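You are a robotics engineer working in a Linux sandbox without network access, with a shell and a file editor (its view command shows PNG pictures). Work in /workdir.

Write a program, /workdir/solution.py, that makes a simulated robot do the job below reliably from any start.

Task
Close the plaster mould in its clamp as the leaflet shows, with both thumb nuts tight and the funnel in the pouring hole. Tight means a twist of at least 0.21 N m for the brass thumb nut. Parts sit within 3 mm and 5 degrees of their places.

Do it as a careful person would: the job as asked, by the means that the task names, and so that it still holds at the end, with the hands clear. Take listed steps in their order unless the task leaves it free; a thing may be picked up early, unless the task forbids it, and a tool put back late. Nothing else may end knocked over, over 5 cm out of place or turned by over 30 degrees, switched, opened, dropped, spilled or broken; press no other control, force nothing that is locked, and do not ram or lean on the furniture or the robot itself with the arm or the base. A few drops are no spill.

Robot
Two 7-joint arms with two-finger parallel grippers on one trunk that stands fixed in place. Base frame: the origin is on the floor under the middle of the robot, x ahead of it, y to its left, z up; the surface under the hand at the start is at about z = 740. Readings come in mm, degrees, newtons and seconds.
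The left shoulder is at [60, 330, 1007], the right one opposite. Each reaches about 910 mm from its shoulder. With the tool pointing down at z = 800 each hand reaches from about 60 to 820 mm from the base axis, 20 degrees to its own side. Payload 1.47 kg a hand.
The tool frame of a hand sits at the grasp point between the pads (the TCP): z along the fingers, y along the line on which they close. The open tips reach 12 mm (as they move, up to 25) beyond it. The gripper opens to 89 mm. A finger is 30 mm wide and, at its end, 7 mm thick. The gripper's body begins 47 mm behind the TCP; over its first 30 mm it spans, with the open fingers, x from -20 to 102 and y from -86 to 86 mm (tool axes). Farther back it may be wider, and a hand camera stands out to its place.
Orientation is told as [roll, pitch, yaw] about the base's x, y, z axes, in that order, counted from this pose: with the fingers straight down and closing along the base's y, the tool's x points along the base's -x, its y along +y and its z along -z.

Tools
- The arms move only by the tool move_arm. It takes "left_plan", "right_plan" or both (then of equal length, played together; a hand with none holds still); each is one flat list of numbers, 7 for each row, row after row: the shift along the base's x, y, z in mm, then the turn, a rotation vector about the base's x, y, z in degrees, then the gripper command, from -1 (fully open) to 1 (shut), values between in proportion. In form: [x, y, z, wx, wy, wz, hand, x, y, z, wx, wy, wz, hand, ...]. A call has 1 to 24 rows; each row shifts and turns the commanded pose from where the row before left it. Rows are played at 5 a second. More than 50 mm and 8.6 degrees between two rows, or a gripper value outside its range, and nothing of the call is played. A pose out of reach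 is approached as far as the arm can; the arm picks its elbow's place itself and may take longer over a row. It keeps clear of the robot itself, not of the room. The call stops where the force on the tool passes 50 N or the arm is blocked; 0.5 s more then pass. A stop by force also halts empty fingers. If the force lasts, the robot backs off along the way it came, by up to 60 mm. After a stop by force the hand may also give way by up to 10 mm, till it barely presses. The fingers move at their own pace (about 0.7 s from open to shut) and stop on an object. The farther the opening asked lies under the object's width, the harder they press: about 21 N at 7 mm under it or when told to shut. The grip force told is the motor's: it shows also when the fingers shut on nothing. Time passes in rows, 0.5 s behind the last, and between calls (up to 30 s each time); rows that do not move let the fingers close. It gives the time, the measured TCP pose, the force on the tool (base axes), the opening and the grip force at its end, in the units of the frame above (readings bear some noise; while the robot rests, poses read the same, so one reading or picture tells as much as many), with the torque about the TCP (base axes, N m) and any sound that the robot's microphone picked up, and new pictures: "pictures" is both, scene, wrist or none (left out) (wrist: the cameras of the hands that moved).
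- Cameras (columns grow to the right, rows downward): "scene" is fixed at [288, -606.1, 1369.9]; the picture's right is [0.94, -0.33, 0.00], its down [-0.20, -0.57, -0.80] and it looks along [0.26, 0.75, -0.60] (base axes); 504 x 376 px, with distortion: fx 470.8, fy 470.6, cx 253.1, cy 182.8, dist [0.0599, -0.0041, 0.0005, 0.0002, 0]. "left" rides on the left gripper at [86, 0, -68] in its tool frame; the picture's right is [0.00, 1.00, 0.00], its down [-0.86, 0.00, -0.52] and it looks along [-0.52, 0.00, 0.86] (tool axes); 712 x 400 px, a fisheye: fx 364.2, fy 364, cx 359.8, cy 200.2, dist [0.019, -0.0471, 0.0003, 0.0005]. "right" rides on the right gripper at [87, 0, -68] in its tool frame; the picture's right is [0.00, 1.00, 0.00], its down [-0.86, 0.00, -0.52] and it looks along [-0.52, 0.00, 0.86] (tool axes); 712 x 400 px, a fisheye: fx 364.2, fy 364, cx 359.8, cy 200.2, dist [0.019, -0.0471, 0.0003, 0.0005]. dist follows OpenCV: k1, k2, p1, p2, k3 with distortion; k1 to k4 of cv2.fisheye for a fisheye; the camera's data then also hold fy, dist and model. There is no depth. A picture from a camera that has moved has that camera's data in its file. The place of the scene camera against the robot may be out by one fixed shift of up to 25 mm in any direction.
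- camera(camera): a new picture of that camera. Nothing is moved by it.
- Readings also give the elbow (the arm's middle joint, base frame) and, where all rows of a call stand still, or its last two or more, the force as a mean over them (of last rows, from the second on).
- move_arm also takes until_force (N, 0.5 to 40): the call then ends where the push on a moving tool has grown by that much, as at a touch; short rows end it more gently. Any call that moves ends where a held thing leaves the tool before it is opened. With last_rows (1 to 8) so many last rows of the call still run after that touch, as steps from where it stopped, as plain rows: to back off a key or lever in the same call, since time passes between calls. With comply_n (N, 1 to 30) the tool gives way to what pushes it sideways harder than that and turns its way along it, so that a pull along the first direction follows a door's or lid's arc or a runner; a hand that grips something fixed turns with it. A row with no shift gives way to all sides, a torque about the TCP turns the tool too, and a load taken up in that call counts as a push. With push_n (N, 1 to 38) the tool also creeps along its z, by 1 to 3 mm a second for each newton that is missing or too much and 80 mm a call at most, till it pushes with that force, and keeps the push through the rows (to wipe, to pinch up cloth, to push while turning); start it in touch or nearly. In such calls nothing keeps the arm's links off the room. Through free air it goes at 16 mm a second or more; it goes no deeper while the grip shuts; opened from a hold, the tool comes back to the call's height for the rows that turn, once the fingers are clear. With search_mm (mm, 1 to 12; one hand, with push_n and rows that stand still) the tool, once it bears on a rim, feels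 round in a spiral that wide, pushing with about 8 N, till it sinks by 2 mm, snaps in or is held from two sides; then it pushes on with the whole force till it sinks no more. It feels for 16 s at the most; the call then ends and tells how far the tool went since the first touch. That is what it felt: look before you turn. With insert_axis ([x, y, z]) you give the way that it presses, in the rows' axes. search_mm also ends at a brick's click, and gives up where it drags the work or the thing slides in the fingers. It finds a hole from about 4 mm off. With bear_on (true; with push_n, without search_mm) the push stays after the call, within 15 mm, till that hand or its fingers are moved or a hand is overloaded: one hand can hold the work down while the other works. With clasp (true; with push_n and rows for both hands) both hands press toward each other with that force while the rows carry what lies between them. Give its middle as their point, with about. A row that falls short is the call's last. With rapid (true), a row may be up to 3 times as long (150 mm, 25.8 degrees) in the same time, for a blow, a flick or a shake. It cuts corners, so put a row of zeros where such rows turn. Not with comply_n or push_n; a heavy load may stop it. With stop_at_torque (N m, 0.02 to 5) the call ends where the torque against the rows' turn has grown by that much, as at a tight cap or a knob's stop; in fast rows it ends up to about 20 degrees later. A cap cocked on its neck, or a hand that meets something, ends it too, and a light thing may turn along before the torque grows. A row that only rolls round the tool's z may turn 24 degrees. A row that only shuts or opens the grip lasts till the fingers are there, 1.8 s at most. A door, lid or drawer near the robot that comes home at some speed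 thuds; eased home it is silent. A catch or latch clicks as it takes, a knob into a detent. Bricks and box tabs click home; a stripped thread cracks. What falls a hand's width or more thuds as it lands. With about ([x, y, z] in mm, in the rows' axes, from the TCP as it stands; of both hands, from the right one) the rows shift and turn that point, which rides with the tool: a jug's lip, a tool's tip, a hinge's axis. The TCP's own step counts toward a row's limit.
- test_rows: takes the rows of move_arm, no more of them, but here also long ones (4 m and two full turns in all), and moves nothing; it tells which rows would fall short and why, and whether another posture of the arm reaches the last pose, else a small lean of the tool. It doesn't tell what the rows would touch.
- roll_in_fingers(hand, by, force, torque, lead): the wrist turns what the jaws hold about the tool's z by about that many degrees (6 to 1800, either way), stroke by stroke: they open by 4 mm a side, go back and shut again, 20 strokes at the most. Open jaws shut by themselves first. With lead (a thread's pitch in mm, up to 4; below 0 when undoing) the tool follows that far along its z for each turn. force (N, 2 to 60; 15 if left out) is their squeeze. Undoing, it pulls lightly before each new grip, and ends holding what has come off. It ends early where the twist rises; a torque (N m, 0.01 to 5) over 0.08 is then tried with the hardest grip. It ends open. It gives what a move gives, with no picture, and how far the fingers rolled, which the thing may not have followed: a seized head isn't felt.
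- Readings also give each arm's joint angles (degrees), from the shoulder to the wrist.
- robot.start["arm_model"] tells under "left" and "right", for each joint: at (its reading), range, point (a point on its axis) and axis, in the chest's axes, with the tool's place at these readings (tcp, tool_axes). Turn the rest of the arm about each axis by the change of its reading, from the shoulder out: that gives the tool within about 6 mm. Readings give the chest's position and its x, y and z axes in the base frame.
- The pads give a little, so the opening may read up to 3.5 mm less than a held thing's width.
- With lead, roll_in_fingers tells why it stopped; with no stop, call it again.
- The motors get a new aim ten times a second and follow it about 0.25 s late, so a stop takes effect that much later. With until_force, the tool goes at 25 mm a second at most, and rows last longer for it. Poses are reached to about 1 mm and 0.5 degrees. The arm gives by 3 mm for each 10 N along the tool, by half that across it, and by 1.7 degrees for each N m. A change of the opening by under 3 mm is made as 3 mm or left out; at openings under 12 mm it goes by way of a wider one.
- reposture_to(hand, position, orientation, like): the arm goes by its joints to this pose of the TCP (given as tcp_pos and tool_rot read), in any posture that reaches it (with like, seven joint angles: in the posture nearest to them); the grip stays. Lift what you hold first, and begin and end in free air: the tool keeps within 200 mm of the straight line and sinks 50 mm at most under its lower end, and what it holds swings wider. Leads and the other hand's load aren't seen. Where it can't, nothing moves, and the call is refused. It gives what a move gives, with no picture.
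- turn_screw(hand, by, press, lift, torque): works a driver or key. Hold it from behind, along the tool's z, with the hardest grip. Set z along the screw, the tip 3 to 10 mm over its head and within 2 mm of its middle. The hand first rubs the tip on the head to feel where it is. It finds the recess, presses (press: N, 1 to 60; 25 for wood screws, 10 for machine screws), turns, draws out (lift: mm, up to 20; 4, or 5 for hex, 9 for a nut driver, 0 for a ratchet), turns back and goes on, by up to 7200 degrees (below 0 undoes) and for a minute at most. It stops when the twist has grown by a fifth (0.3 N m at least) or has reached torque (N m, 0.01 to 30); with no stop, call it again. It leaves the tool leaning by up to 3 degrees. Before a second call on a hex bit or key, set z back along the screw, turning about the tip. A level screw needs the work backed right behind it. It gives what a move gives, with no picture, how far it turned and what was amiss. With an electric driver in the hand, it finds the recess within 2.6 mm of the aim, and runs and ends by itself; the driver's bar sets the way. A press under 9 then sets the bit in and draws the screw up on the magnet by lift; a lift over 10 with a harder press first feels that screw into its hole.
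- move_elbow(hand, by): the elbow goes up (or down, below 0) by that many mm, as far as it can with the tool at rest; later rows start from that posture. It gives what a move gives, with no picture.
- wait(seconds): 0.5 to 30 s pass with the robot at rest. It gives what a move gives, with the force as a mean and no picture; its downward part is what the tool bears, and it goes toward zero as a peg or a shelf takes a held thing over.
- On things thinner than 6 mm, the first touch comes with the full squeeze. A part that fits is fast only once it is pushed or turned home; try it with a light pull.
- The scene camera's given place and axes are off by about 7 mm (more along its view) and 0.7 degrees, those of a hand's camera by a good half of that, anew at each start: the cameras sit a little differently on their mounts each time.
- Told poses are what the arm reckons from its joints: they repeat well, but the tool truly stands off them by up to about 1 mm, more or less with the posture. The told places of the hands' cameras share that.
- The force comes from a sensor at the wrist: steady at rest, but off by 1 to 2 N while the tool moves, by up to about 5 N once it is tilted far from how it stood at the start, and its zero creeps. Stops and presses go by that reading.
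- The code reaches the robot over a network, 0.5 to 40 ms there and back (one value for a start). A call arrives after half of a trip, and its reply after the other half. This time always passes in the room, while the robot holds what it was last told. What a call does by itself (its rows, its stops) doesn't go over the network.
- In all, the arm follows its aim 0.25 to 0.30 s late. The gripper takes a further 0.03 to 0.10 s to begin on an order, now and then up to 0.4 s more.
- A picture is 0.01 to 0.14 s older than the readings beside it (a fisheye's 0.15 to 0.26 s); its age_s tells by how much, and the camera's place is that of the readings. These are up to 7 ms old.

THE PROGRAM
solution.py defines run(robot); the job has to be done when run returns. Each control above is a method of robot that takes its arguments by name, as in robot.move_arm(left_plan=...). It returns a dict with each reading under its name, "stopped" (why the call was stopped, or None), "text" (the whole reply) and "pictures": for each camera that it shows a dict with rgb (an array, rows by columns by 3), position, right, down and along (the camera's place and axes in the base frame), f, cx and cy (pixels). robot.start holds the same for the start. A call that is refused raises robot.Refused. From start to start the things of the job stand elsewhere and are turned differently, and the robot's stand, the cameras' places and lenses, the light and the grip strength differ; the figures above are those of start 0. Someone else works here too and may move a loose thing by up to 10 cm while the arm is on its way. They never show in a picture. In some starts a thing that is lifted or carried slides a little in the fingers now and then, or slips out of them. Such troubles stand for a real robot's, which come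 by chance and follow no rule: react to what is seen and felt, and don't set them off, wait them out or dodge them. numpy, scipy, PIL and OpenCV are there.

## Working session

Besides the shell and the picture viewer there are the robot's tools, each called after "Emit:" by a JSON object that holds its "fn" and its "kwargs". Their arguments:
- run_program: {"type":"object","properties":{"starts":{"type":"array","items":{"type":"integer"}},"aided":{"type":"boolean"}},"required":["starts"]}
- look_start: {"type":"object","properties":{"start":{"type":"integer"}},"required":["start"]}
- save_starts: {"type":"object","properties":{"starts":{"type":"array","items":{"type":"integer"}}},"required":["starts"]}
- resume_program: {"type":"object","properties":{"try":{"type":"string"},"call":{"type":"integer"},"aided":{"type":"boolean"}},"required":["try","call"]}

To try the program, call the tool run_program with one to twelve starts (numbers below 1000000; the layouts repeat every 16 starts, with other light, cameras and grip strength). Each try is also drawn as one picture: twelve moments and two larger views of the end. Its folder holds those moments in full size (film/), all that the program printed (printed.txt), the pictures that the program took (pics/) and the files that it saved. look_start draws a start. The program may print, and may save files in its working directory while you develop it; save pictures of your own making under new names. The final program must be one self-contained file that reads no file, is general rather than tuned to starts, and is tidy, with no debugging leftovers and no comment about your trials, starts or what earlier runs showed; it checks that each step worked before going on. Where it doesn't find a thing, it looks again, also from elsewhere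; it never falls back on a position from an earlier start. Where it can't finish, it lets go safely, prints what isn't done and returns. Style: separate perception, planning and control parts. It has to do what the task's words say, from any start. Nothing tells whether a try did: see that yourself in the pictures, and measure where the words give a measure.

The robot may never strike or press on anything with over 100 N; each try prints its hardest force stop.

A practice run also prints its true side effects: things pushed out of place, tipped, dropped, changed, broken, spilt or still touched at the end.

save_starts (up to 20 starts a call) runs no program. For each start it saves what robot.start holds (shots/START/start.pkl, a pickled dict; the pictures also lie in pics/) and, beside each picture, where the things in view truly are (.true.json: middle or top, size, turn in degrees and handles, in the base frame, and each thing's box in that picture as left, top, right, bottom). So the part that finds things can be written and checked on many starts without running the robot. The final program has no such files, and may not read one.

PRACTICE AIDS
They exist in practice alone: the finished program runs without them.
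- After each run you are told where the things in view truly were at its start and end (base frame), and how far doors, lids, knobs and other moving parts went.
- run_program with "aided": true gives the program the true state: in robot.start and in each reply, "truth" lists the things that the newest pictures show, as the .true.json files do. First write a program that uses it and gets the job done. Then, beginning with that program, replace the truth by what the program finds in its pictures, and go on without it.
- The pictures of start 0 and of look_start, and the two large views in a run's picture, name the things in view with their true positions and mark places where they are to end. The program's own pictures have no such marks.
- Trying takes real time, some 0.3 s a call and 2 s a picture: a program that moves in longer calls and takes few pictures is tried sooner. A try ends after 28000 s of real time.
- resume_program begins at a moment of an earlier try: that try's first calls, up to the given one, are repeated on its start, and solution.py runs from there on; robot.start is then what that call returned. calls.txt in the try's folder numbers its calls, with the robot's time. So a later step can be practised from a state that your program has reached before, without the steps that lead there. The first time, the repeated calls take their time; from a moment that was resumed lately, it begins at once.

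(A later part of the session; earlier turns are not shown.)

View /tmp/m.png

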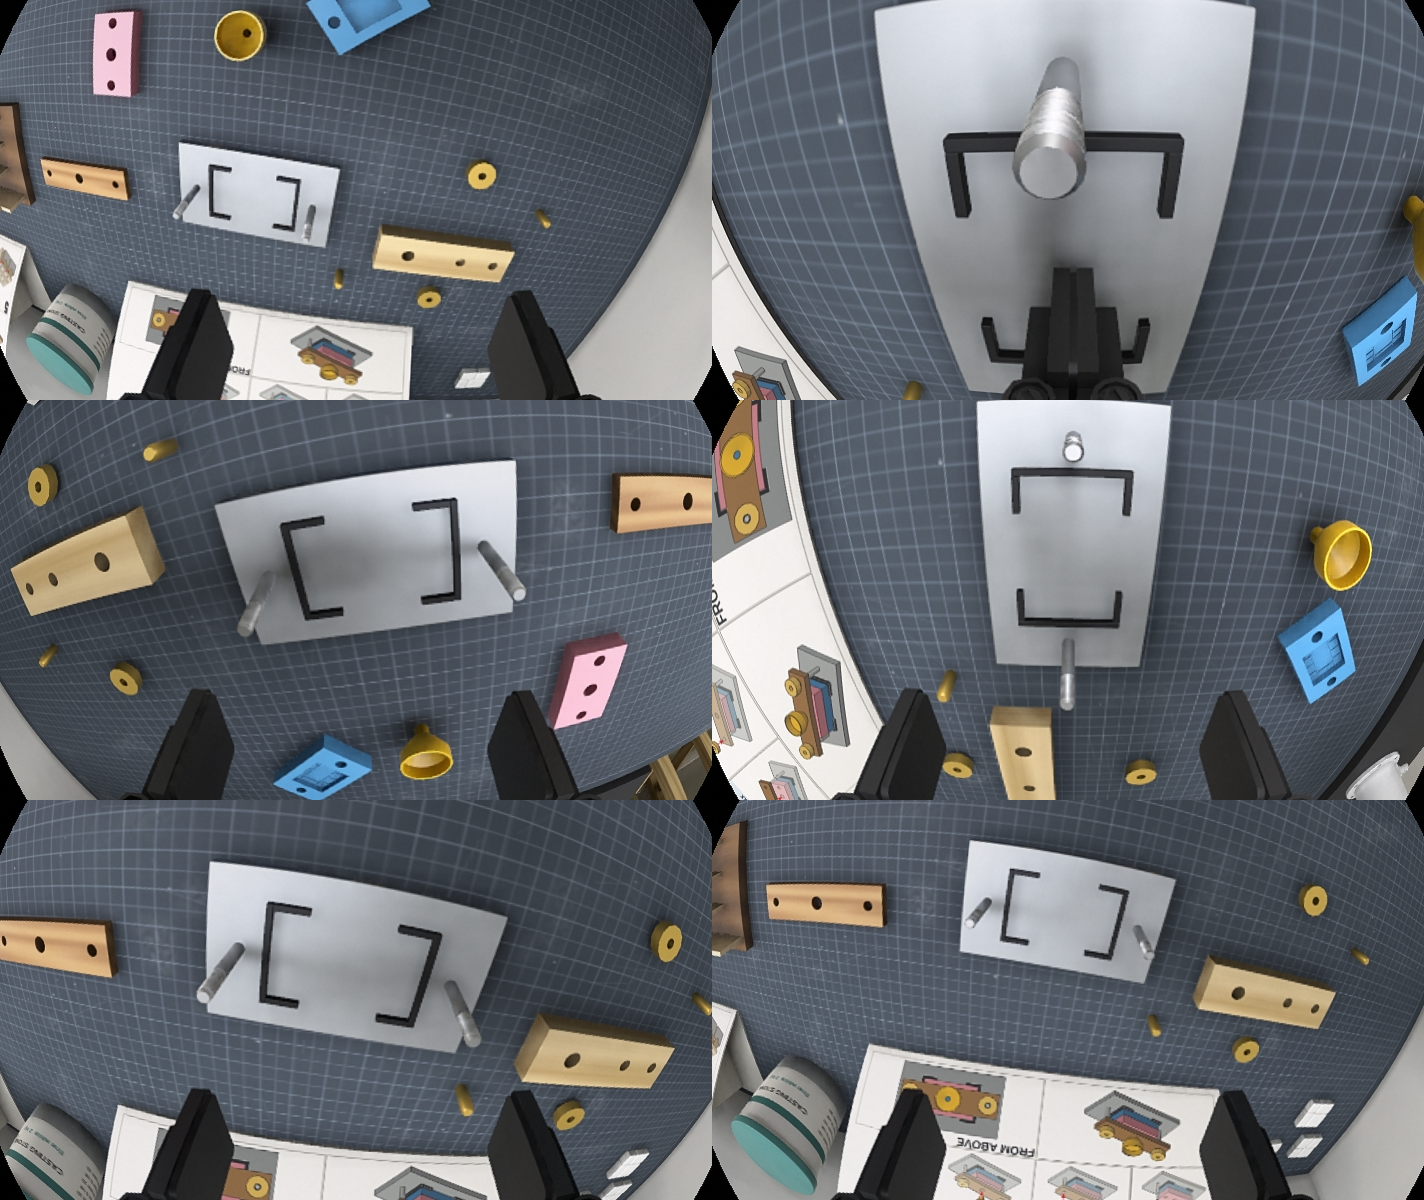

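View /tmp/m1.png

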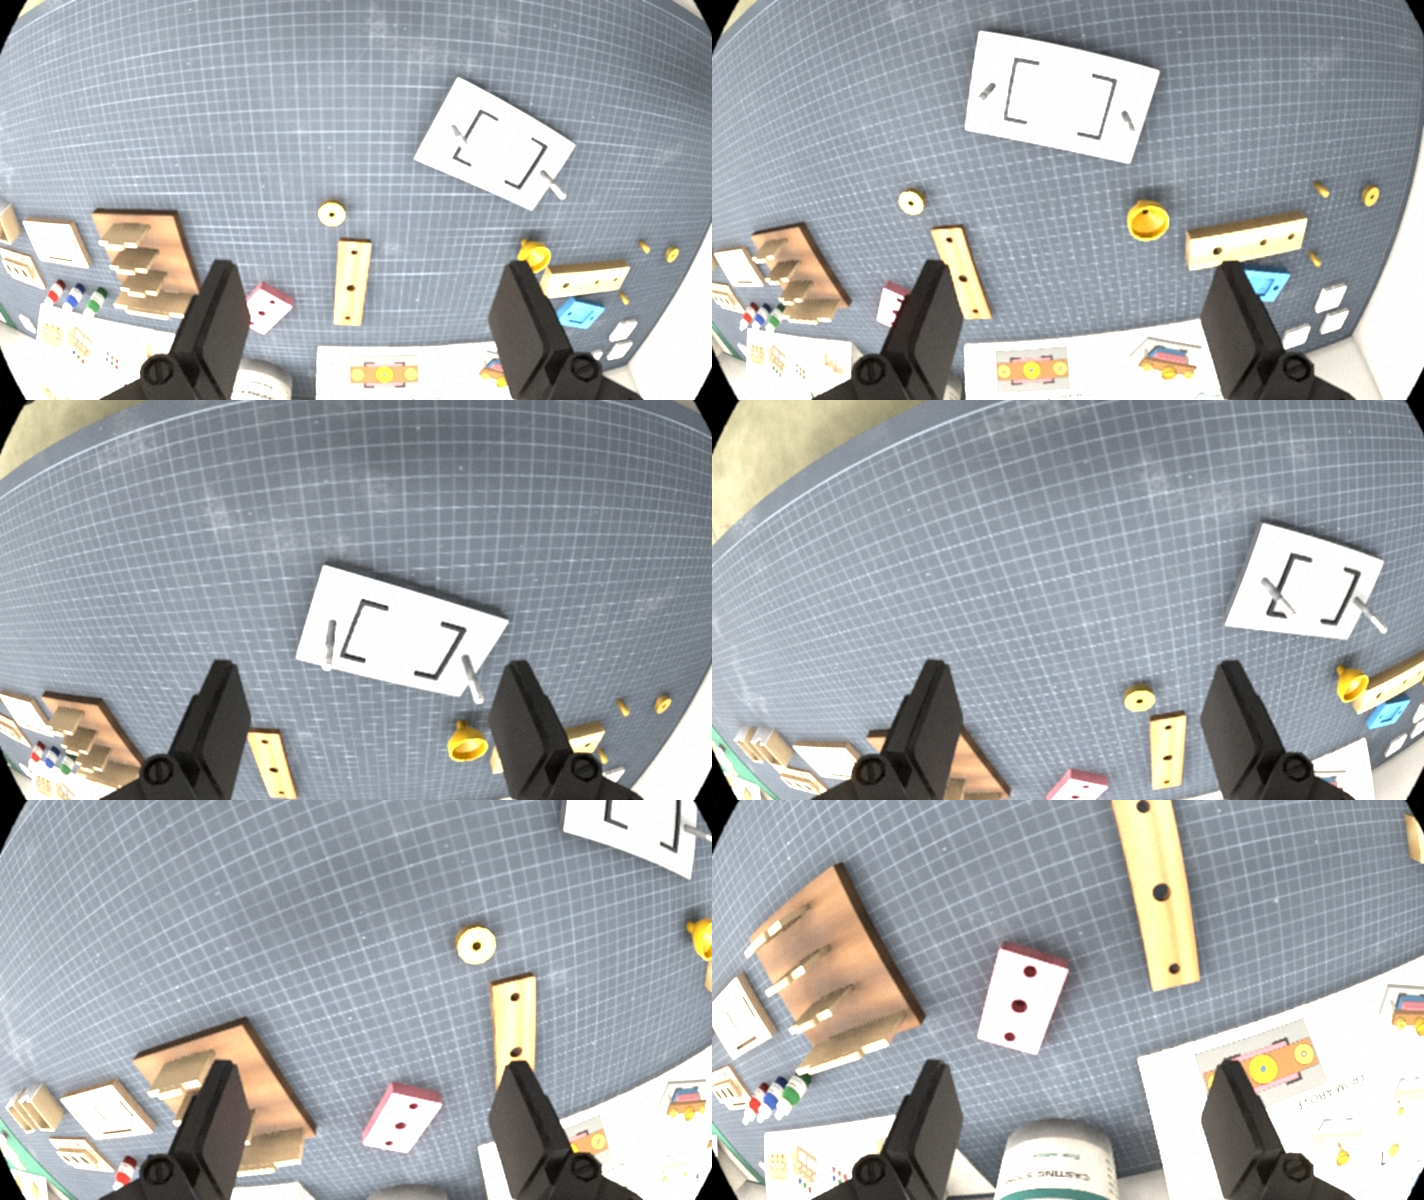

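```bash
cd /workdir/dev; ls; wc -l p*.py; cat p0_head.py p1_parts.py
```

```text
cam.py
col.py
delta11_left.npy
delta11_right.npy
e1.py
e2.py
e3.py
e4.py
e5.py
e6.py
e7.py
e8.py
e9.py
ed.py
geo2.py
geo3.py
geo4.py
geo_fit.py
kin.py
mk.sh
mont.py
p0_head.py
p1_parts.py
p2_percep.py
p3_plan.py
p4_ctrl.py
p5_job.py
res.sh
t_117.py
t_124.py
t_as.py
t_base.py
t_cl.py
t_col.py
t_dbg.py
t_det.py
t_f.py
t_fall.py
t_fix.py
t_held.py
t_map.py
t_mc.py
t_p2.py
t_pin.py
t_plan.py
t_q.py
t_reach.py
t_rev.py
t_scene.py
t_set.py
t_shape.py
t_sv.py
t_sv2.py
t_sweep.py
t_v.py
tlib.py
tools_truth.py
x_dbg.py
x_drop.py
x_ins.py
x_noise.py
x_nut.py
x_probe.py
x_res.py
x_survey.py
x_t.py
x_try1.py
x_try2.py
xlib.py
  124 p0_head.py
  201 p1_parts.py
  565 p2_percep.py
  398 p3_plan.py
  196 p4_ctrl.py
  386 p5_job.py
 1870 total
"""Close the plaster mould in its clamp, step by step as the leaflet shows.

The order is: blue half, both guide pins, pink half, clamp bar, both thumb nuts, funnel.

Geometry    poses, and the shapes of the parts and of the gripper.
Perception  finds parts by colour in the hand cameras' pictures and fits their edges.
Planning    chooses arm, grip and goal; a part that lies badly is first turned or slid on the table.
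Control     moves the arms, checks each step by sight or touch, and looks anew after a setback.

Lengths are in mm, angles in degrees, and poses are 4 x 4 matrices in the base frame.
"""
import contextlib
import copy
import functools
import itertools
import operator
import re
from dataclasses import dataclass

import cv2
import numpy as np
from scipy import ndimage
from scipy.spatial.transform import Rotation

# ======================================================================================
# Geometry
# ======================================================================================

X, Y, Z = np.eye(3)
TOOL_DOWN = np.diag([-1.0, 1.0, -1.0, 1.0])
FIRST = operator.itemgetter(0)


def shift(x=0.0, y=0.0, z=0.0):
    pose = np.eye(4)
    pose[:3, 3] = x, y, z
    return pose


def turn(axis, degrees=1.0):
    pose = np.eye(4)
    pose[:3, :3] = cv2.Rodrigues(np.radians(np.asarray(axis, float) * degrees))[0]
    return pose


def nudge(step):
    """The pose for a shift (first three numbers) and a rotation vector (last three)."""
    return shift(*step[:3]) @ turn(step[3:])


def inverse(pose):
    result = np.eye(4)
    result[:3, :3] = pose[:3, :3].T
    result[:3, 3] = -pose[:3, :3].T @ pose[:3, 3]
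    return result


def apply(pose, points):
    return np.asarray(points, float) @ pose[:3, :3].T + pose[:3, 3]


def offset(start, goal):
    """Shift and rotation vector, in base axes, that lead from one pose to another."""
    rotation = Rotation.from_matrix(goal[:3, :3] @ start[:3, :3].T)
    return np.r_[goal[:3, 3] - start[:3, 3], rotation.as_rotvec(degrees=True)]


def placed(pose, position):
    result = pose.copy()
    result[:3, 3] = position
    return result


def moved(pose, step):
    """The opposite of `offset`: a pose shifted, and turned about its own origin, in base axes."""
    return placed(turn(step[3:]) @ pose, pose[:3, 3] + step[:3])


def unit(vectors):
    return vectors / (np.linalg.norm(vectors, axis=-1, keepdims=True) + 1e-12)


def heading(pose):
    return np.degrees(np.arctan2(pose[1, 0], pose[0, 0]))


def level_frame(pose):
    """The frame at a pose's origin with its z up and its y as near to the pose's own as can be."""
    across = unit(pose[:3, 1] * (1, 1, 0))
    frame = pose.copy()
    frame[:3, :3] = np.array([np.cross(across, Z), across, Z]).T
    return frame


def angle_between(a, b):
    return np.degrees(np.arccos(np.clip(unit(a) @ unit(b), -1.0, 1.0)))


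def ring(radius, z, count=36, x=0.0):
    angles = np.arange(count) * 2 * np.pi / count
    return np.c_[x + radius * np.cos(angles), radius * np.sin(angles), np.full(count, z)]


def rectangle(length, width, z):
    return np.array([[length, width, 0], [-length, width, 0], [-length, -width, 0], [length, -width, 0]]) / 2 + z * Z


def corners(low, high):
    return np.array(list(itertools.product(*zip(low, high))), float)


def along_loop(loop, spacing, margin=0.0):
    """Evenly spaced points on a closed polygon, each with the direction of its side."""
    sides = np.roll(loop, -1, axis=0) - loop
    lengths = np.linalg.norm(sides, axis=1)
    ends = np.cumsum(lengths)
    count = max(8, int(ends[-1] / spacing))
    marks = (np.arange(count) + 0.5) * ends[-1] / count
    side = np.searchsorted(ends, marks)
    into = marks - (ends - lengths)[side]
    keep = (into >= margin) & (lengths[side] - into >= margin)
    directions = unit(sides)[side]
    return (loop[side] + directions * into[:, None])[keep], directions[keep]


# ---- The parts. Each has its origin in the middle of its underside, z up as in the leaflet.

LUMINANCE = (0.33, 0.34, 0.33)


def outline(vertices, eye):
    """The vertices on a convex solid's silhouette, anticlockwise as the eye sees them."""
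    sight = unit(vertices.mean(axis=0) - eye)
    across = unit(np.cross(sight, np.eye(3)[np.argmin(np.abs(sight))]))
    rays = vertices - eye
    flat = np.c_[rays @ across, rays @ np.cross(across, sight)] / (rays @ sight)[:, None]
    return vertices[cv2.convexHull(np.float32(flat * 1000), returnPoints=False)[:, 0]]


def edge_set(points, directions, tint, drop=0.0):
    """Rows of point, direction, colour weights and height of the wall below the edge.

    Under the colour weights the picture is brighter on the left of the direction.
    """
    return np.c_[points, directions, np.tile([*tint, drop], (len(points), 1))]


def lying(shape, tilt):
    """The pose of a part that is tilted about its y axis and touches the ground."""
    return shift(z=-apply(turn(Y, tilt), np.vstack(shape.solids))[:, 2].min()) @ turn(Y, tilt)


class Slab:
    """A flat block with round holes along its middle, given as (x, radius)."""

    turned = False

    def __init__(self, name, colour, tint, size, holes=(), cavity=None):
        self.name, self.colour = name, colour
        self.length, self.width, self.height = size
        self.solids = [corners((-self.length / 2, -self.width / 2, 0), (self.length / 2, self.width / 2, self.height))]
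        self.tilts = (0,)
        self.rim = edge_set(*along_loop(rectangle(*size), 2.5, 2.0), tint, self.height)
        loops = [along_loop(ring(radius, self.height, x=x)[::-1], 1.5) for x, radius in holes]
        loops += [along_loop(rectangle(*cavity, self.height)[::-1], 3.0, 2.0)] if cavity else []
        self.marks = [edge_set(*loop, tint) for loop in loops]

    def edges(self, eye):
        return np.vstack([self.rim, *self.marks])

    def held(self, opening):
        """The shape between shut fingers; the mould's halves are soft and get narrower."""
        shape = copy.copy(self)
        scale = np.ones(self.rim.shape[1])
        scale[1] = opening / self.width if self in (BLUE, PINK) else 1.0
        shape.rim, shape.marks = self.rim * scale, [mark * scale for mark in self.marks]
        return shape


class Plate(Slab):
    """The clamp's base: a plate with two black fences and two studs."""

    def __init__(self):
        super().__init__("clamp base", "light", LUMINANCE, (170.0, 100.0, 12.0))
        self.rim[:, 2] -= 1.0  # the plate's edge is rounded
        self.rim[:, 9] = 0.0
        fence = np.array([[24.5, 31.6], [48.6, 31.6], [48.6, -31.6], [24.5, -31.6],
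                          [24.5, -28.0], [45.0, -28.0], [45.0, 28.0], [24.5, 28.0]])
        loops = [np.c_[side * fence, np.full(8, self.height)] for side in (1, -1)]
        self.fences = np.vstack([edge_set(*along_loop(loop, 2.5, 2.5), LUMINANCE) for loop in loops])
        for side in (1, -1):
            self.solids.append(np.vstack([ring(4.0, z, 12, side * STUD_X) for z in (0, STUD_TOP)]))
            self.solids.append(corners((side * 45, -32, 0), (side * 49, 32, 17)))
            self.solids += [corners((side * 24, y * 28, 0), (side * 49, y * 32, 17)) for y in (1, -1)]

    def edges(self, eye):
        fences = self.fences.copy()
        far_side = np.sum(np.cross(Z, fences[:, 3:6]) * (eye - fences[:, :3]), axis=1) < 0
        fences[far_side, 2] += FENCE_HEIGHT
        return np.vstack([self.rim, fences])


class Turned:
    """A round part made of convex pieces, each a list of (z, radius), with circles on its top."""

    turned = True

    def __init__(self, name, colour, tint, pieces, circles, tilts):
        self.name, self.colour, self.tint = name, colour, tint
        self.solids = [np.vstack([ring(radius, z) for z, radius in piece]) for piece in pieces]
        vertices = np.vstack(self.solids)
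        self.width, self.height = 2 * vertices[:, 0].max(), vertices[:, 2].max()
        self.length = self.width
        self.circles, self.tilts = circles, tilts
        self.ends_only = False

    def held(self, opening):
        """The shape between shut fingers, which its sides mirror so that only its ends show well."""
        shape = copy.copy(self)
        shape.ends_only = True
        return shape

    def edges(self, eye):
        loops = [outline(solid, eye) for solid in self.solids]
        spacing = 0.7 if self.ends_only else 1.2
        sets = []
        for loop in loops:
            points, directions = along_loop(loop, spacing)
            free = np.ones(len(points), bool)
            for other in loops:
                if other is not loop:
                    walls = unit(np.cross(np.roll(other, -1, axis=0) - eye, other - eye))
                    free &= ((points - eye) @ walls.T).min(axis=1) < -1.0
            sets.append(edge_set(points[free], directions[free], self.tint))
        if unit(eye - self.height * Z)[2] > 0.35:
            for radius, sense in self.circles:
                points, directions = along_loop(ring(radius, self.height)[::sense], spacing)
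                near = np.sum(unit(points * (1, 1, 0)) * unit(eye - points), axis=1) > 0.3
                keep = near | (sense < 0)
                sets.append(edge_set(points[keep], directions[keep], LUMINANCE))
        edges = np.vstack(sets)
        return edges[np.abs(edges[:, 4]) > 0.5] if self.ends_only else edges


STUD_X, STUD_TOP, FENCE_HEIGHT = 64.0, 68.0, 4.0
PIN_X, PIN_DEPTH = 33.0, 12.0
THREAD_PITCH = 1.25
NUT_START = 7.2  # how high over its seat a nut rests on the first turn of the thread
WOOD, BRASS = (0.6, 0.6, -1.0), (0.55, 0.55, -1.0)

BASE = Plate()
BLUE = Slab("blue half", "blue", (-1.0, 0.2, 1.0), (88.0, 54.0, 18.0), [(-PIN_X, 5.2), (PIN_X, 5.2)], (43.8, 35.8))
PINK = Slab("pink half", "pink", (1.4, -1.0, 0.0), (88.0, 54.0, 18.0), [(-PIN_X, 5.5), (0, 7.0), (PIN_X, 5.5)])
BAR = Slab("clamp bar", "warm", WOOD, (160.0, 40.0, 10.0), [(-STUD_X, 4.8), (0, 7.0), (STUD_X, 4.8)])
HOLDER = Slab("pin holder", "warm", WOOD, (160.0, 48.0, 21.0))
PIN = Turned("guide pin", "warm", BRASS, [[(0, 3.8), (3, 4.85), (25, 4.85), (28, 3.8)]], [(3.8, 1)], (0, 90))
NUT = Turned("thumb nut", "warm", BRASS, [[(4.5, 14.8), (15, 14.8)], [(0, 9.0), (4.5, 9.0)]],
             [(4.1, -1), (14.8, 1)], (0, 90, 180))
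FUNNEL = Turned("funnel", "yellow", BRASS, [[(15, 9.0), (29, 21.0), (41, 21.0)], [(0, 5.0), (2.5, 6.3), (15, 6.3)]],
                [], (0, 62, 180))


@dataclass(eq=False)
class Slot:
    """Where a part belongs, in the frame of the clamp's base."""

    shape: object
    x: float
    z: float
    entry: float
    guide: object = BASE
    start: float = 0.0

    @property
    def pose(self):
        return shift(self.x, 0, self.z)


# The leaflet's steps. `entry` is the height over its seat at which a part engages, `guide` is the
# part that it engages with, and `start` is the height at which it comes to rest without being turned.
STEPS = [[Slot(BLUE, 0, 12, FENCE_HEIGHT)],
         [Slot(PIN, x, 30 - PIN_DEPTH, PIN_DEPTH, BLUE) for x in (-PIN_X, PIN_X)],
         [Slot(PINK, 0, 30, PIN.height - PIN_DEPTH, BLUE)],
         [Slot(BAR, 0, 48, STUD_TOP - 48)],
         [Slot(NUT, x, 58, STUD_TOP - 58, BASE, NUT_START) for x in (-STUD_X, STUD_X)],
         [Slot(FUNNEL, 0, 43, 15, BAR)]]


@dataclass(eq=False)
class Thing:
    """A part where it was last seen."""

    shape: object
    pose: np.ndarray

    def solids(self):
        return [apply(self.pose, solid) for solid in self.shape.solids]

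    def middle(self):
        return apply(self.pose, self.shape.height / 2 * Z)


# ---- The gripper, in its tool frame.

FINGER_HALF_WIDTH = 15.0


def tip_reach(opening):
    """How far the fingertips lie beyond the TCP; they swing on 55 mm links."""
    return np.sqrt(55.0 ** 2 - (opening / 2 - 9.0) ** 2) - 29.2


def finger_boxes(opening):
    """Boxes (low corner, high corner) around both fingers and their links."""
    tip, inner = tip_reach(opening), opening / 2
    layers = [(0, 18, inner, 8), (18, 36, inner, 13), (36, 50, inner, 22), (50, 73, 0, inner + 38)]
    return [((-FINGER_HALF_WIDTH, min(side * y, side * (y + thick)), tip - far),
             (FINGER_HALF_WIDTH, max(side * y, side * (y + thick)), tip - near))
            for side in (1, -1) for near, far, y, thick in layers]


BODY_BOXES = [((-22, -55, -77), (40, 55, -47)), ((40, -25, -100), (104, 25, -47)),
              ((-45, -55, -150), (70, 55, -77)), ((-85, -30, -170), (-45, 30, -100)),
              ((-55, -55, -290), (55, 55, -150))]
```

```bash
cd /workdir/dev; cat p2_percep.py
```

```text
# ======================================================================================
# Perception
# ======================================================================================

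TABLE = 740.0
MAT_COLOUR = np.float32([0.93, 1.0, 1.07])


def told_pose(picture):
    pose = shift(*picture["position"])
    pose[:3, :3] = Rotation.from_matrix(np.array([picture[axis] for axis in ("right", "down", "along")]).T).as_matrix()
    return pose


class Camera:
    """A hand camera: its lens, its told mount, and the corrections that calibration finds."""

    def __init__(self, picture, tool):
        self.focal = np.array([picture["f"], picture.get("fy", picture["f"])])
        self.centre = np.array([picture["cx"], picture["cy"]])
        self.distortion = np.array(picture["dist"][:4], float)
        self.mount = inverse(tool) @ told_pose(picture)
        self.correction = np.eye(4)
        self.gains = np.ones(3, np.float32)

    def project(self, points):
        """Pixels of points given in the camera's own axes."""
        radius = np.hypot(points[..., 0], points[..., 1]) + 1e-9
        angle = np.minimum(np.arctan2(radius, points[..., 2]), 1.3)
        bent = angle * np.polyval(np.r_[self.distortion[::-1], 1.0], angle ** 2)
        return points[..., :2] * (bent / radius)[..., None] * self.focal + self.centre

    def balance(self, rgb):
        """Take the colour cast from a picture that shows mostly mat."""
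        rows, columns = rgb.shape[:2]
        middle = cv2.blur(np.float32(rgb), (5, 5))[:rows * 6 // 10, columns // 5:-columns // 5].reshape(-1, 3)
        cast = np.median(middle / (middle[:, 1:2] + 1e-3), axis=0)
        self.gains = np.float32(MAT_COLOUR / cast)


class View:
    """One picture of a hand camera."""

    def __init__(self, camera, picture, opening, datum):
        self.camera, self.opening = camera, opening
        self.told = shift(z=datum) @ told_pose(picture)
        self.image = np.float32(picture["rgb"]) * camera.gains

    @property
    def tool(self):
        return self.told @ inverse(self.camera.mount)

    @property
    def pose(self):
        return self.told @ self.camera.correction

    @property
    def eye(self):
        return self.pose[:3, 3]

    def project(self, points):
        return self.camera.project(apply(inverse(self.pose), points))

    def contains(self, pixels, margin=4):
        rows, columns = self.image.shape[:2]
        inside = np.all((pixels >= margin) & (pixels < (columns - margin, rows - margin)), axis=-1)
        return inside & (np.linalg.norm((pixels - self.camera.centre) / self.camera.focal, axis=-1) < 0.97)

    def sample(self, pixels, image=None, mode=cv2.INTER_LINEAR):
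        return cv2.remap(self.image if image is None else image, np.float32(pixels), None, mode)

    def hides(self, points, others=()):
        """Which points lie behind the fingers or behind the given things."""
        boxes = [(self.tool, low, high) for low, high in finger_boxes(self.opening + 1.5)]
        boxes += [(thing.pose, solid.min(axis=0) - 0.7, solid.max(axis=0) + 0.7)
                  for thing in others for solid in thing.shape.solids]
        hidden = np.zeros(len(points), bool)
        for pose, low, high in boxes:
            eye = apply(inverse(pose), self.eye)
            rays = apply(inverse(pose), points) - eye + 1e-9
            first, second = (np.array(low) - eye) / rays, (np.array(high) - eye) / rays
            enter, leave = np.minimum(first, second).max(axis=1), np.maximum(first, second).min(axis=1)
            hidden |= (enter < leave) & (enter < 0.985) & (leave > 0)
        return hidden

    def cover(self, solids, margin):
        """Mask of the pixels that convex solids take up, grown by a margin in pixels."""
        mask = np.zeros(self.image.shape[:2], np.uint8)
        for solid in solids:
            loop = outline(solid, self.eye)
            fine = np.linspace(loop, np.roll(loop, -1, axis=0), 6, endpoint=False, axis=1).reshape(-1, 3)
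            cv2.fillPoly(mask, [np.int32(self.project(fine).round())], 1)
        return cv2.dilate(mask, disc(margin)) > 0

    def finger_cover(self):
        return self.cover([apply(self.tool, corners(*box)) for box in finger_boxes(self.opening)], 12)


def disc(radius):
    return cv2.getStructuringElement(cv2.MORPH_ELLIPSE, (2 * int(radius) + 1,) * 2)


# ---- Fitting a part's edges to pictures


@dataclass
class Trace:
    """Edge points of a part, and where one picture shows them."""

    points: np.ndarray
    pixels: np.ndarray
    normals: np.ndarray
    found: np.ndarray

    def misses(self, camera, relative):
        return np.sum((camera.project(apply(relative, self.points)) - self.pixels) * self.normals, axis=1)


def trace_edges(view, shape, relative, reach, others):
    """Search across each visible edge, `reach` pixels each way; `relative` is the pose in the camera."""
    edges = shape.edges(inverse(relative)[:3, 3])
    points = edges[:, :3]
    pixels, ahead, foot = (view.camera.project(apply(relative, at)) for at in
                           (points, points + 0.1 * edges[:, 3:6], points - edges[:, 9:] * Z))
    along = unit(ahead - pixels)
    normals = np.c_[-along[:, 1], along[:, 0]]
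    wall = np.sum((foot - pixels) * normals, axis=1)
    keep = view.contains(pixels) & ~((wall > 0.5) & (wall < 4.0))
    keep &= ~view.hides(apply(view.pose @ relative, points), others)
    if not keep.any():
        return Trace(points[keep], pixels[keep], normals[keep], keep[keep])
    edges, pixels, along, normals = edges[keep], pixels[keep], along[keep], normals[keep]

    steps = np.arange(-reach - 2.5, reach + 2.6, 0.5)
    across = pixels[:, None] + normals[:, None] * steps[:, None]
    colours = sum(view.sample(across + side * along[:, None], mode=cv2.INTER_CUBIC) for side in (-1, 0, 1)) / 3
    fall = -2 * ndimage.gaussian_filter1d(np.einsum("nsc,nc->ns", colours, edges[:, 6:9]), 1.6, axis=1, order=1)
    peaks = (fall[:, 1:-1] >= fall[:, :-2]) & (fall[:, 1:-1] > fall[:, 2:]) & (np.abs(steps[1:-1]) <= reach)
    merit = np.where(peaks, fall[:, 1:-1] * (1 - 0.4 * (steps[1:-1] / reach) ** 2), 0)
    rows, best = np.arange(len(edges)), merit.argmax(axis=1) + 1
    before, peak, after = (fall[rows, best + k] for k in (-1, 0, 1))
    place = steps[best] + np.clip(0.25 * (before - after) / np.minimum(before - 2 * peak + after, -1e-6), -0.5, 0.5)
    return Trace(edges[:, :3], pixels + normals * place[:, None], normals, merit.max(axis=1) > 4.0)


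def solve_edges(shape, views, relative, slack, reaches, others=(), tolerance=1.0):
    """Find the numbers for which `relative(numbers, view)` lays the part's edges on the pictures.

    `slack` is each number's expected size. Returns them, the share of the visible edge
    points that the pictures confirm, and how many these are.
    """
    slack = np.asarray(slack, float)
    free = np.flatnonzero(slack)
    numbers = np.zeros(len(slack))
    for reach in reaches:
        traces = [trace_edges(view, shape, relative(numbers, view), reach, others) for view in views]
        if sum(trace.found.sum() for trace in traces) < 10:
            return numbers, 0.0, 0
        found = np.concatenate([trace.found for trace in traces])

        def misses(at):
            return np.concatenate([trace.misses(view.camera, relative(at, view)) for trace, view in zip(traces, views)])

        miss = misses(numbers)
        slopes = np.stack([(misses(numbers + 0.01 * np.eye(len(slack))[k]) - miss) / 0.01 for k in free], axis=1)
        step = np.zeros(len(free))
        for spread in np.array([0.6, 0.4, 0.3, 0.2, 0.2]) * reach:
            weights = found / (1 + ((miss + slopes @ step) / spread) ** 2) ** 2
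            normal = slopes.T @ (slopes * weights[:, None]) + np.diag(slack[free] ** -2.0)
            step = -np.linalg.solve(normal, slopes.T @ (weights * miss) + numbers[free] / slack[free] ** 2)
        numbers[free] += step
    confirmed = found & (np.abs(misses(numbers)) < tolerance)
    return numbers, confirmed.mean(), int(confirmed.sum())


@dataclass
class Fit:
    pose: np.ndarray
    support: float
    count: int

    def good(self, support=0.6):
        return self.support >= support and self.count >= 10


def fit_pose(shape, pose, views, slack, reaches=(8, 5, 3, 2, 2), others=(), axes=None, tolerance=1.0):
    """Refine a pose; `slack` is in the given axes (the base's by default) about the part's middle."""
    frame = placed(np.eye(4) if axes is None else axes, apply(pose, shape.height / 2 * Z))
    local = inverse(frame) @ pose
    sights = {view: inverse(view.pose) @ frame for view in views}
    numbers, support, count = solve_edges(shape, views, lambda at, view: sights[view] @ nudge(at) @ local,
                                          slack, reaches, others, tolerance)
    return Fit(frame @ nudge(numbers) @ local, support, count)


def fit_resting(thing, views, height_slack=0.0, **options):
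    """Refine the place of a thing that rests on something level."""
    spins = not thing.shape.turned or abs(thing.pose[2, 2]) < 0.99
    return fit_pose(thing.shape, thing.pose, views, (10, 10, height_slack, 0, 0, 10 * spins), **options)


def least_support(thing):
    """The share of a thing's edges that has to be confirmed; brass sides mirror the dark mat and show few."""
    return 0.4 if thing.shape is PIN or abs(thing.pose[2, 2]) < 0.99 else 0.6


def fit_held(load, view, others=()):
    """Find a held part's pose in the tool; it may have slid down between the fingers."""
    shape, axes = load.shape.held(view.opening), level_frame(view.tool)
    drift = 0.2 if shape.turned else 2.0
    best = None
    for drop in (0, 4, 8):
        fit = fit_pose(shape, shift(z=-drop) @ view.tool @ load.pose, [view], (drift, 0.1, 2, 0.1, drift, 0.3),
                       others=others, axes=axes, tolerance=1.5)
        if best is None or fit.support > best.support + 0.1:
            best = fit
    return Fit(inverse(view.tool) @ best.pose, best.support, best.count)


def calibrate(camera, views, base):
    """Correct a camera's mount from pictures of the base, whose height has to be known."""
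    starts = {view: inverse(view.pose) @ base.pose for view in views}
    numbers, support, count = solve_edges(
        BASE, views, lambda at, view: inverse(nudge(at[:6])) @ starts[view] @ nudge(at[6:]),
        (8, 8, 8, 1, 1, 1, 10, 10, 0, 0.02, 0.02, 5), (24, 16, 10, 6, 4, 2, 2), tolerance=1.5)
    fit = Fit(base.pose @ nudge(numbers[6:]), support, count)
    if fit.good():
        camera.correction = camera.correction @ nudge(numbers[:6])
    return fit


def centre_on_fingers(view):
    """Shift a camera's correction so that the shut fingertips, seen against the plate, lie on the tool's axis."""
    across, back = np.meshgrid(np.arange(-12, 12.01, 0.05), np.arange(2, 7))
    points = np.dstack([np.full(across.shape, FINGER_HALF_WIDTH), across, tip_reach(0) - back])
    profile = view.sample(view.project(apply(view.tool, points)), mode=cv2.INTER_CUBIC).mean(axis=(0, 2))
    slope = ndimage.gaussian_filter1d(profile, 5, order=1)
    error = (across[0, slope.argmin()] + across[0, slope.argmax()]) / 2
    if abs(error) < 1.5:
        view.camera.correction = inverse(view.told) @ shift(*-error * view.tool[:3, 1]) @ view.pose


# ---- Finding things on the table

CELL = 1.5
LEAST_RATING = 0.52
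AREA_LOW, AREA_HIGH = np.array([240.0, -480.0]), np.array([930.0, 480.0])
GRID = np.stack(np.meshgrid(*(np.arange(low, high, CELL) for low, high in zip(AREA_LOW, AREA_HIGH)),
                            indexing="ij"), axis=-1)


def cells_of(points):
    """Fractional (row, column) on the table's grid."""
    return (points[..., :2] - AREA_LOW) / CELL


def index_of(points):
    """The nearest cells on the table's grid, as an index into it."""
    return tuple(np.clip(cells_of(points).round().astype(int), 0, np.array(GRID.shape[:2]) - 1).T)


def paint(grid, cells, value):
    """Fill the convex hull of the given (row, column) points."""
    hull = cv2.convexHull(np.int32(cells[:, ::-1] * 16))
    cv2.fillConvexPoly(grid, hull, value, shift=4)
    return grid


def patches(mask):
    labels, count = ndimage.label(mask)
    return [labels == label for label in range(1, count + 1)]


def colour_evidence(image):
    """For each colour class, how much each pixel looks like it: from -1 to 1."""
    red, green, blue = cv2.split(cv2.GaussianBlur(image, (0, 0), 0.8))
    total = red + green + blue + 30
    warmth, blueness = (green - blue) / total, (blue - red) / total
    grey = cv2.morphologyEx(green, cv2.MORPH_OPEN, disc(2))
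    mat = np.percentile(grey[:len(grey) * 6 // 10], 40)
    evidence = {"warm": (warmth - 0.04) / 0.025,
                "yellow": (warmth - 0.11) / 0.04,
                "blue": (blueness - 0.13) / 0.05,
                "pink": (red - green - 2 * np.maximum(green - blue, 0) - 8) / 9}
    coloured = np.clip(np.max(list(evidence.values()), axis=0), -1, 1)
    evidence["brass"] = np.minimum(evidence["warm"], (warmth - 1.3 * (red - green) / total - 0.03) / 0.015)
    evidence["light"] = 2 * np.log2((grey + 1) / (mat + 1)) - 1.1 - (coloured + 1)
    tint = np.log(cv2.GaussianBlur(image / MAT_COLOUR + 2, (0, 0), 1.5)) @ (-1, 0, 1)
    evidence["any"] = np.maximum(coloured, (np.abs(tint) - 0.09) / 0.04)
    return {name: np.float32(np.clip(value, -1, 1)) for name, value in evidence.items()}


class Survey:
    """Pictures of the table from several places, laid out on a level plane; parts are sought within `area`."""

    def __init__(self, views, level=TABLE + 9, area=True):
        self.views, self.level, self.area = views, level, area
        self.layers, self.sees = [], []
        plane = np.dstack([GRID, np.full(GRID.shape[:2], self.level)])
        for view in views:
            pixels = view.project(plane)
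            sees = view.contains(pixels) & (view.sample(pixels, np.float32(view.finger_cover())) == 0)
            sees &= np.linalg.norm(plane - view.eye, axis=-1) < 2.0 * (view.eye[2] - self.level)
            self.sees.append(sees)
            evidence = colour_evidence(view.image)
            self.layers.append({name: view.sample(pixels, value) * sees for name, value in evidence.items()})
        self.coverage = np.float32(np.sum(self.sees, axis=0))

    def shadow(self, solid, view):
        """Where a solid's vertices fall on the plane, as one view sees them."""
        rays = solid - view.eye
        return cells_of(view.eye + rays * ((self.level - view.eye[2]) / rays[:, 2:]))

    def mean(self, colour):
        return sum(layer[colour] for layer in self.layers) / np.maximum(self.coverage, 1)

    def explain(self, thing):
        """Leave the pixels that show this thing out of further searches."""
        for view, layer in zip(self.views, self.layers):
            mask = np.zeros(GRID.shape[:2], np.uint8)
            for solid in thing.solids():
                paint(mask, self.shadow(solid, view), 1)
            mask = cv2.dilate(mask, disc(2)) > 0
            for evidence in layer.values():
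                evidence[mask] = np.minimum(evidence[mask], 0)

    def watchers(self, point):
        """The views that show a point best. They are those of one hand, as the two disagree by a few mm."""
        seeing = sorted((k for k, sees in enumerate(self.sees) if sees[index_of(point)]),
                        key=lambda k: np.linalg.norm(self.views[k].eye - point))
        same = [k for k in seeing if self.views[k].camera is self.views[seeing[0]].camera]
        return same[:4] if len(same) > 1 else seeing[:4]

    def match(self, shape, pose, span, colour=None):
        """Slide a pose by up to `span` cells to where the part's shadows best match its colour."""
        middle = apply(pose, shape.height / 2 * Z)
        centre = cells_of(middle).round().astype(int)
        half = int((np.hypot(shape.length, shape.width) / 2 + shape.height + 8) / CELL)
        solids = Thing(shape, pose).solids()[:None if shape.turned else 1]
        watchers = self.watchers(middle)
        score = np.zeros((2 * span + 1,) * 2, np.float32)
        for k in watchers:
            inside = np.zeros((2 * half + 1,) * 2, np.uint8)
            for solid in solids:
                paint(inside, self.shadow(solid, self.views[k]) - centre + half, 1)
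            around = cv2.dilate(inside, disc(4)) - cv2.dilate(inside, disc(1))
            kernel = np.float32(inside / max(inside.sum(), 1) - around / max(around.sum(), 1))
            window = cv2.getRectSubPix(self.layers[k][colour or shape.colour], (2 * (half + span) + 1,) * 2,
                                       (float(centre[1]), float(centre[0])))
            score += cv2.matchTemplate(window, kernel, cv2.TM_CCORR)
        best = np.array(np.unravel_index(score.argmax(), score.shape))
        return score.max() / max(2 * len(watchers), 1), shift(*(best - span) * CELL) @ pose

    def seeds(self, shape, colour):
        """Middles of the tiles that hold enough of the colour, and the span to search."""
        span = 14 if shape.turned else 28
        coloured = np.float32(self.mean(colour) > 0.3)
        size = max(3, int(0.5 * shape.width / CELL))
        solid = cv2.blur(coloured, (size, size)) > 0.6
        tiles = np.unique(np.argwhere(solid & self.area) // (2 * span), axis=0)
        return AREA_LOW + (2 * tiles + 1) * span * CELL, span

    def candidates(self, shape, rest, colour):
        """Likely poses of a part that lies at the height and tilt of `rest`, each with a score, the best first."""
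        upright = shape.turned and abs(rest[2, 2]) > 0.99
        symmetric = abs(rest[2, 2]) > 0.99 or (shape is PIN and abs(rest[2, 2]) < 0.01)
        yaws = [0] if upright else np.arange(0, 180 if symmetric else 360, 15 if shape.turned else 10)
        rest = shift(*-apply(rest, shape.height / 2 * Z)[:2]) @ rest
        seeds, span = self.seeds(shape, colour)
        found = [max((self.match(shape, shift(*seed) @ turn(Z, yaw) @ rest, span, colour) for yaw in yaws), key=FIRST)
                 for seed in seeds]
        return sorted((item for item in found if item[0] > 0.3), key=FIRST, reverse=True)

    def nearest(self, point):
        return [self.views[k] for k in self.watchers(point)]

    def confirm(self, shape, pose, others, colour=None, askew=False):
        """Fit a candidate's edges in the nearest views; returns a rating from 0 to 1 and the pose."""
        thing = Thing(shape, pose)
        views = self.nearest(thing.middle())
        options = dict(reaches=(4, 3, 2) if shape.turned else (14, 10, 6, 4, 3), others=others, tolerance=1.8)
        if askew:
            options["reaches"] = (6, 4, 3, 2, 2) if shape.turned else (18, 14, 10, 8, 6, 4, 3)
            fit = fit_pose(shape, pose, views, (10, 10, 6, 12, 12, 12), **options)
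        else:
            fit = fit_resting(thing, views, **options)
        return np.sqrt(fit.support * max(self.match(shape, fit.pose, 0, colour)[0], 0)), fit.pose

    def find(self, shape, others=(), ground=TABLE, colour=None):
        """The rating and pose of the best instance of a part on level ground, among the pixels not yet explained."""
        best = 0.0, None
        for tilt in shape.tilts:
            for _, pose in self.candidates(shape, shift(z=ground) @ lying(shape, tilt), colour or shape.colour)[:4]:
                best = max(best, self.confirm(shape, pose, others, colour), key=FIRST)
            if best[0] > 0.9:
                break
        return best

    def find_askew(self, shape, others, colour):
        """Like `find`, for a part at any tilt whose middle is near the survey's plane."""
        candidates = []
        for tilt in range(0, 91 if shape is PIN else 181, 30) if shape.turned else (0, 20):
            rest = shift(z=self.level) @ turn(Y, tilt) @ shift(z=-shape.height / 2)
            if apply(rest, np.vstack(shape.solids))[:, 2].min() > TABLE - 6:
                candidates += self.candidates(shape, rest, colour)[:2]
        rating, pose = max((self.confirm(shape, pose, others, colour, askew=True)
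                            for _, pose in sorted(candidates, key=FIRST)[-3:]), key=FIRST, default=(0.0, None))
        if pose is not None and shape.turned:
            pose = pose @ turn(Z, np.degrees(np.arctan2(pose[2, 1], pose[2, 0])))
        return rating, pose

    def clutter(self):
        """Heights above the table of whatever is left unexplained; unseen ground counts as taken.

        A wide white patch is a leaflet, which leans back. Other things count as taller than wide.
        """
        votes = sum(np.float32(layer["any"] > 0) for layer in self.layers)
        taken = cv2.morphologyEx(np.uint8((votes >= 0.75 * self.coverage) & (votes > 0)), cv2.MORPH_OPEN, disc(2))
        taken = ndimage.binary_fill_holes(taken)
        inward = cv2.distanceTransform(np.uint8(taken | (self.coverage == 0)), cv2.DIST_L2, 3) * CELL
        heights = np.float32(self.coverage == 0) * 20
        for patch in patches(ndimage.binary_opening(taken, np.ones((1, int(180 / CELL))))):
            if np.mean(self.mean("light")[patch] > 0) > 0.4:
                leaflet = taken & (cv2.dilate(np.uint8(patch), disc(25 / CELL)) > 0)
                heights[leaflet] = np.minimum(12 + 1.6 * inward[leaflet], 280)
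                taken &= ~leaflet
        for patch in patches(taken):
            height = np.clip(3.5 * inward[patch].max(), 40, 150)
            np.maximum(heights, cv2.dilate(np.float32(patch * height), disc(height / 40)), out=heights)
        return heights


def find_fallen(views, shape, others):
    """The rating and pose of a part that has fallen onto or against one of the others."""
    colour = "brass" if shape.turned else shape.colour

    def survey_near(supports, level):
        area = np.zeros(GRID.shape[:2], np.uint8)
        for support in supports:
            paint(area, cells_of(np.vstack(support.solids())), 1)
        survey = Survey(views, level, cv2.dilate(area, disc(20 / CELL)) > 0)
        for other in others:
            if other.shape.turned or other.shape is HOLDER or other.shape.colour == colour:
                survey.explain(other)
        return survey

    resting = 0.0, None
    for support in others:
        if shape.turned and not support.shape.turned:
            top = support.solids()[0][:, 2].max()
            resting = max(resting, survey_near([support], top + 9).find(shape, others, top, colour), key=FIRST)
    askew = max((survey_near(others, level).find_askew(shape, others, colour)
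                 for level in TABLE + np.arange(10, 95, 10)), key=FIRST)
    return askew if askew[0] > resting[0] + 0.1 else resting


def refind(thing, view, others):
    """Search for a thing around its last place, and fit it there."""
    survey = Survey([view], thing.middle()[2])
    for other in others:
        if other.shape.colour == thing.shape.colour or other.shape.turned:
            survey.explain(other)
    _, pose = survey.match(thing.shape, thing.pose, 10)
    height_slack = 0.0 if thing.shape.turned else 1.5
    return fit_resting(Thing(thing.shape, pose), [view], height_slack, others=others, tolerance=1.5)


class Scene:
    """What is known of the table: the base, the parts fitted to it, loose parts and clutter."""

    def __init__(self):
        self.base = None
        self.fitted = {}
        self.loose = []
        self.clutter = np.zeros(GRID.shape[:2], np.float32)
        self.mishaps = []

    def riders(self, without=None):
        return [Thing(slot.shape, self.base.pose @ pose) for slot, pose in self.fitted.items() if slot is not without]

    def things(self, without=None):
        """Everything known, but for one thing or the part in one slot."""
        return [thing for thing in (self.base, *self.riders(without), *self.loose) if thing not in (None, without)]

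    def vacancies(self, slots=None):
        return [slot for slot in slots or itertools.chain(*STEPS) if slot not in self.fitted]

    def stock(self, shape):
        return [thing for thing in self.loose if thing.shape is shape]

    def seat(self, slot):
        """Where a part has to go, given how its guide really lies."""
        for other, pose in self.fitted.items():
            if other.shape is slot.guide:
                return self.base.pose @ pose @ inverse(other.pose) @ slot.pose
        return self.base.pose @ slot.pose

    def height(self, slot):
        """How far a fitted part stands over its seat."""
        return max(self.fitted[slot][2, 3] - slot.z, 0.0) if slot in self.fitted else 0.0

    def refit(self, views, guide=None, held=()):
        """Refine the poses of the base and of one fitted part; returns whether the base was seen."""
        fit = fit_resting(self.base, views, 1.5, others=[*self.things(self.base), *held], tolerance=1.5)
        if not fit.good():
            return False
        self.base.pose = fit.pose
        for slot, rider in zip(self.fitted, self.riders()):
            if slot.shape is guide:
                others = [self.base, *self.riders(slot), *held]
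                fit = fit_resting(rider, views, others=others, reaches=(5, 3, 2, 2), tolerance=1.5)
                if fit.good(0.7):
                    self.fitted[slot] = inverse(self.base.pose) @ fit.pose
        return True

    def review(self, slot, views):
        """Note, from close views, whether a part sits in its slot."""
        if not self.refit(views, held=[Thing(slot.shape, self.seat(slot))]):
            return False
        shape, seat = slot.shape, self.base.pose @ slot.pose
        fits = [fit_pose(shape, shift(z=height) @ seat, views, (2, 2, 3, 3, 3, 0 if shape.turned else 3),
                         others=self.things(slot), tolerance=1.5) for height in {0.0, slot.start / 2, slot.start}]
        fit = max(fits, key=lambda fit: fit.support)
        error = apply(inverse(seat) @ fit.pose, shape.height / 2 * Z) - shape.height / 2 * Z
        perched = np.degrees(slot.entry / shape.length)  # the tilt with one end left standing on the guide
        level = angle_between(fit.pose[:3, 2], Z) < min(0.7 * perched, 4.5)
        if not (fit.good() and level and np.hypot(*error[:2]) < 3.0 and -3.0 < error[2] < slot.start + 2.0):
            self.fitted.pop(slot, None)
            return False
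        self.fitted[slot] = shift(*error[:2], error[2] if slot.start else 0.0) @ slot.pose
        return True

    def relocate(self, survey):
        """Find the base in a survey, also if it was moved; returns whether it was seen."""
        last = self.base.pose
        if self.refit(survey.nearest(self.base.middle())):
            return True
        matches = [survey.match(BASE, last @ turn(Z, yaw), 80, "any") for yaw in range(-45, 46, 5)]
        rough = max(matches, key=FIRST)[1]
        self.base.pose = survey.confirm(BASE, survey.match(BASE, rough, 10, "any")[1], ())[1]
        if self.refit(survey.nearest(self.base.middle())):
            return True
        self.base.pose = last
        return False

    def update(self, survey):
        """Find everything anew in a survey; returns whether the base was seen."""
        self.loose = []
        due = [slot.shape for slot in self.vacancies()[:1]] if self.mishaps else []
        if not self.relocate(survey):
            return False
        for thing in self.things():
            survey.explain(thing)
        wanted = [slot.shape for slot in self.vacancies()] + [HOLDER]
        for shape in sorted(wanted, key=lambda shape: (shape.turned, shape is HOLDER, -shape.width)):
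            rating, pose = survey.find(shape, self.things())
            if shape in due and rating < 0.85:
                fallen = find_fallen(survey.views, shape, self.things())
                rating, pose = fallen if fallen[0] > rating + 0.1 else (rating, pose)
            if rating > LEAST_RATING:
                self.loose.append(Thing(shape, pose))
                survey.explain(self.loose[-1])
        self.clutter = survey.clutter()
        return True
```

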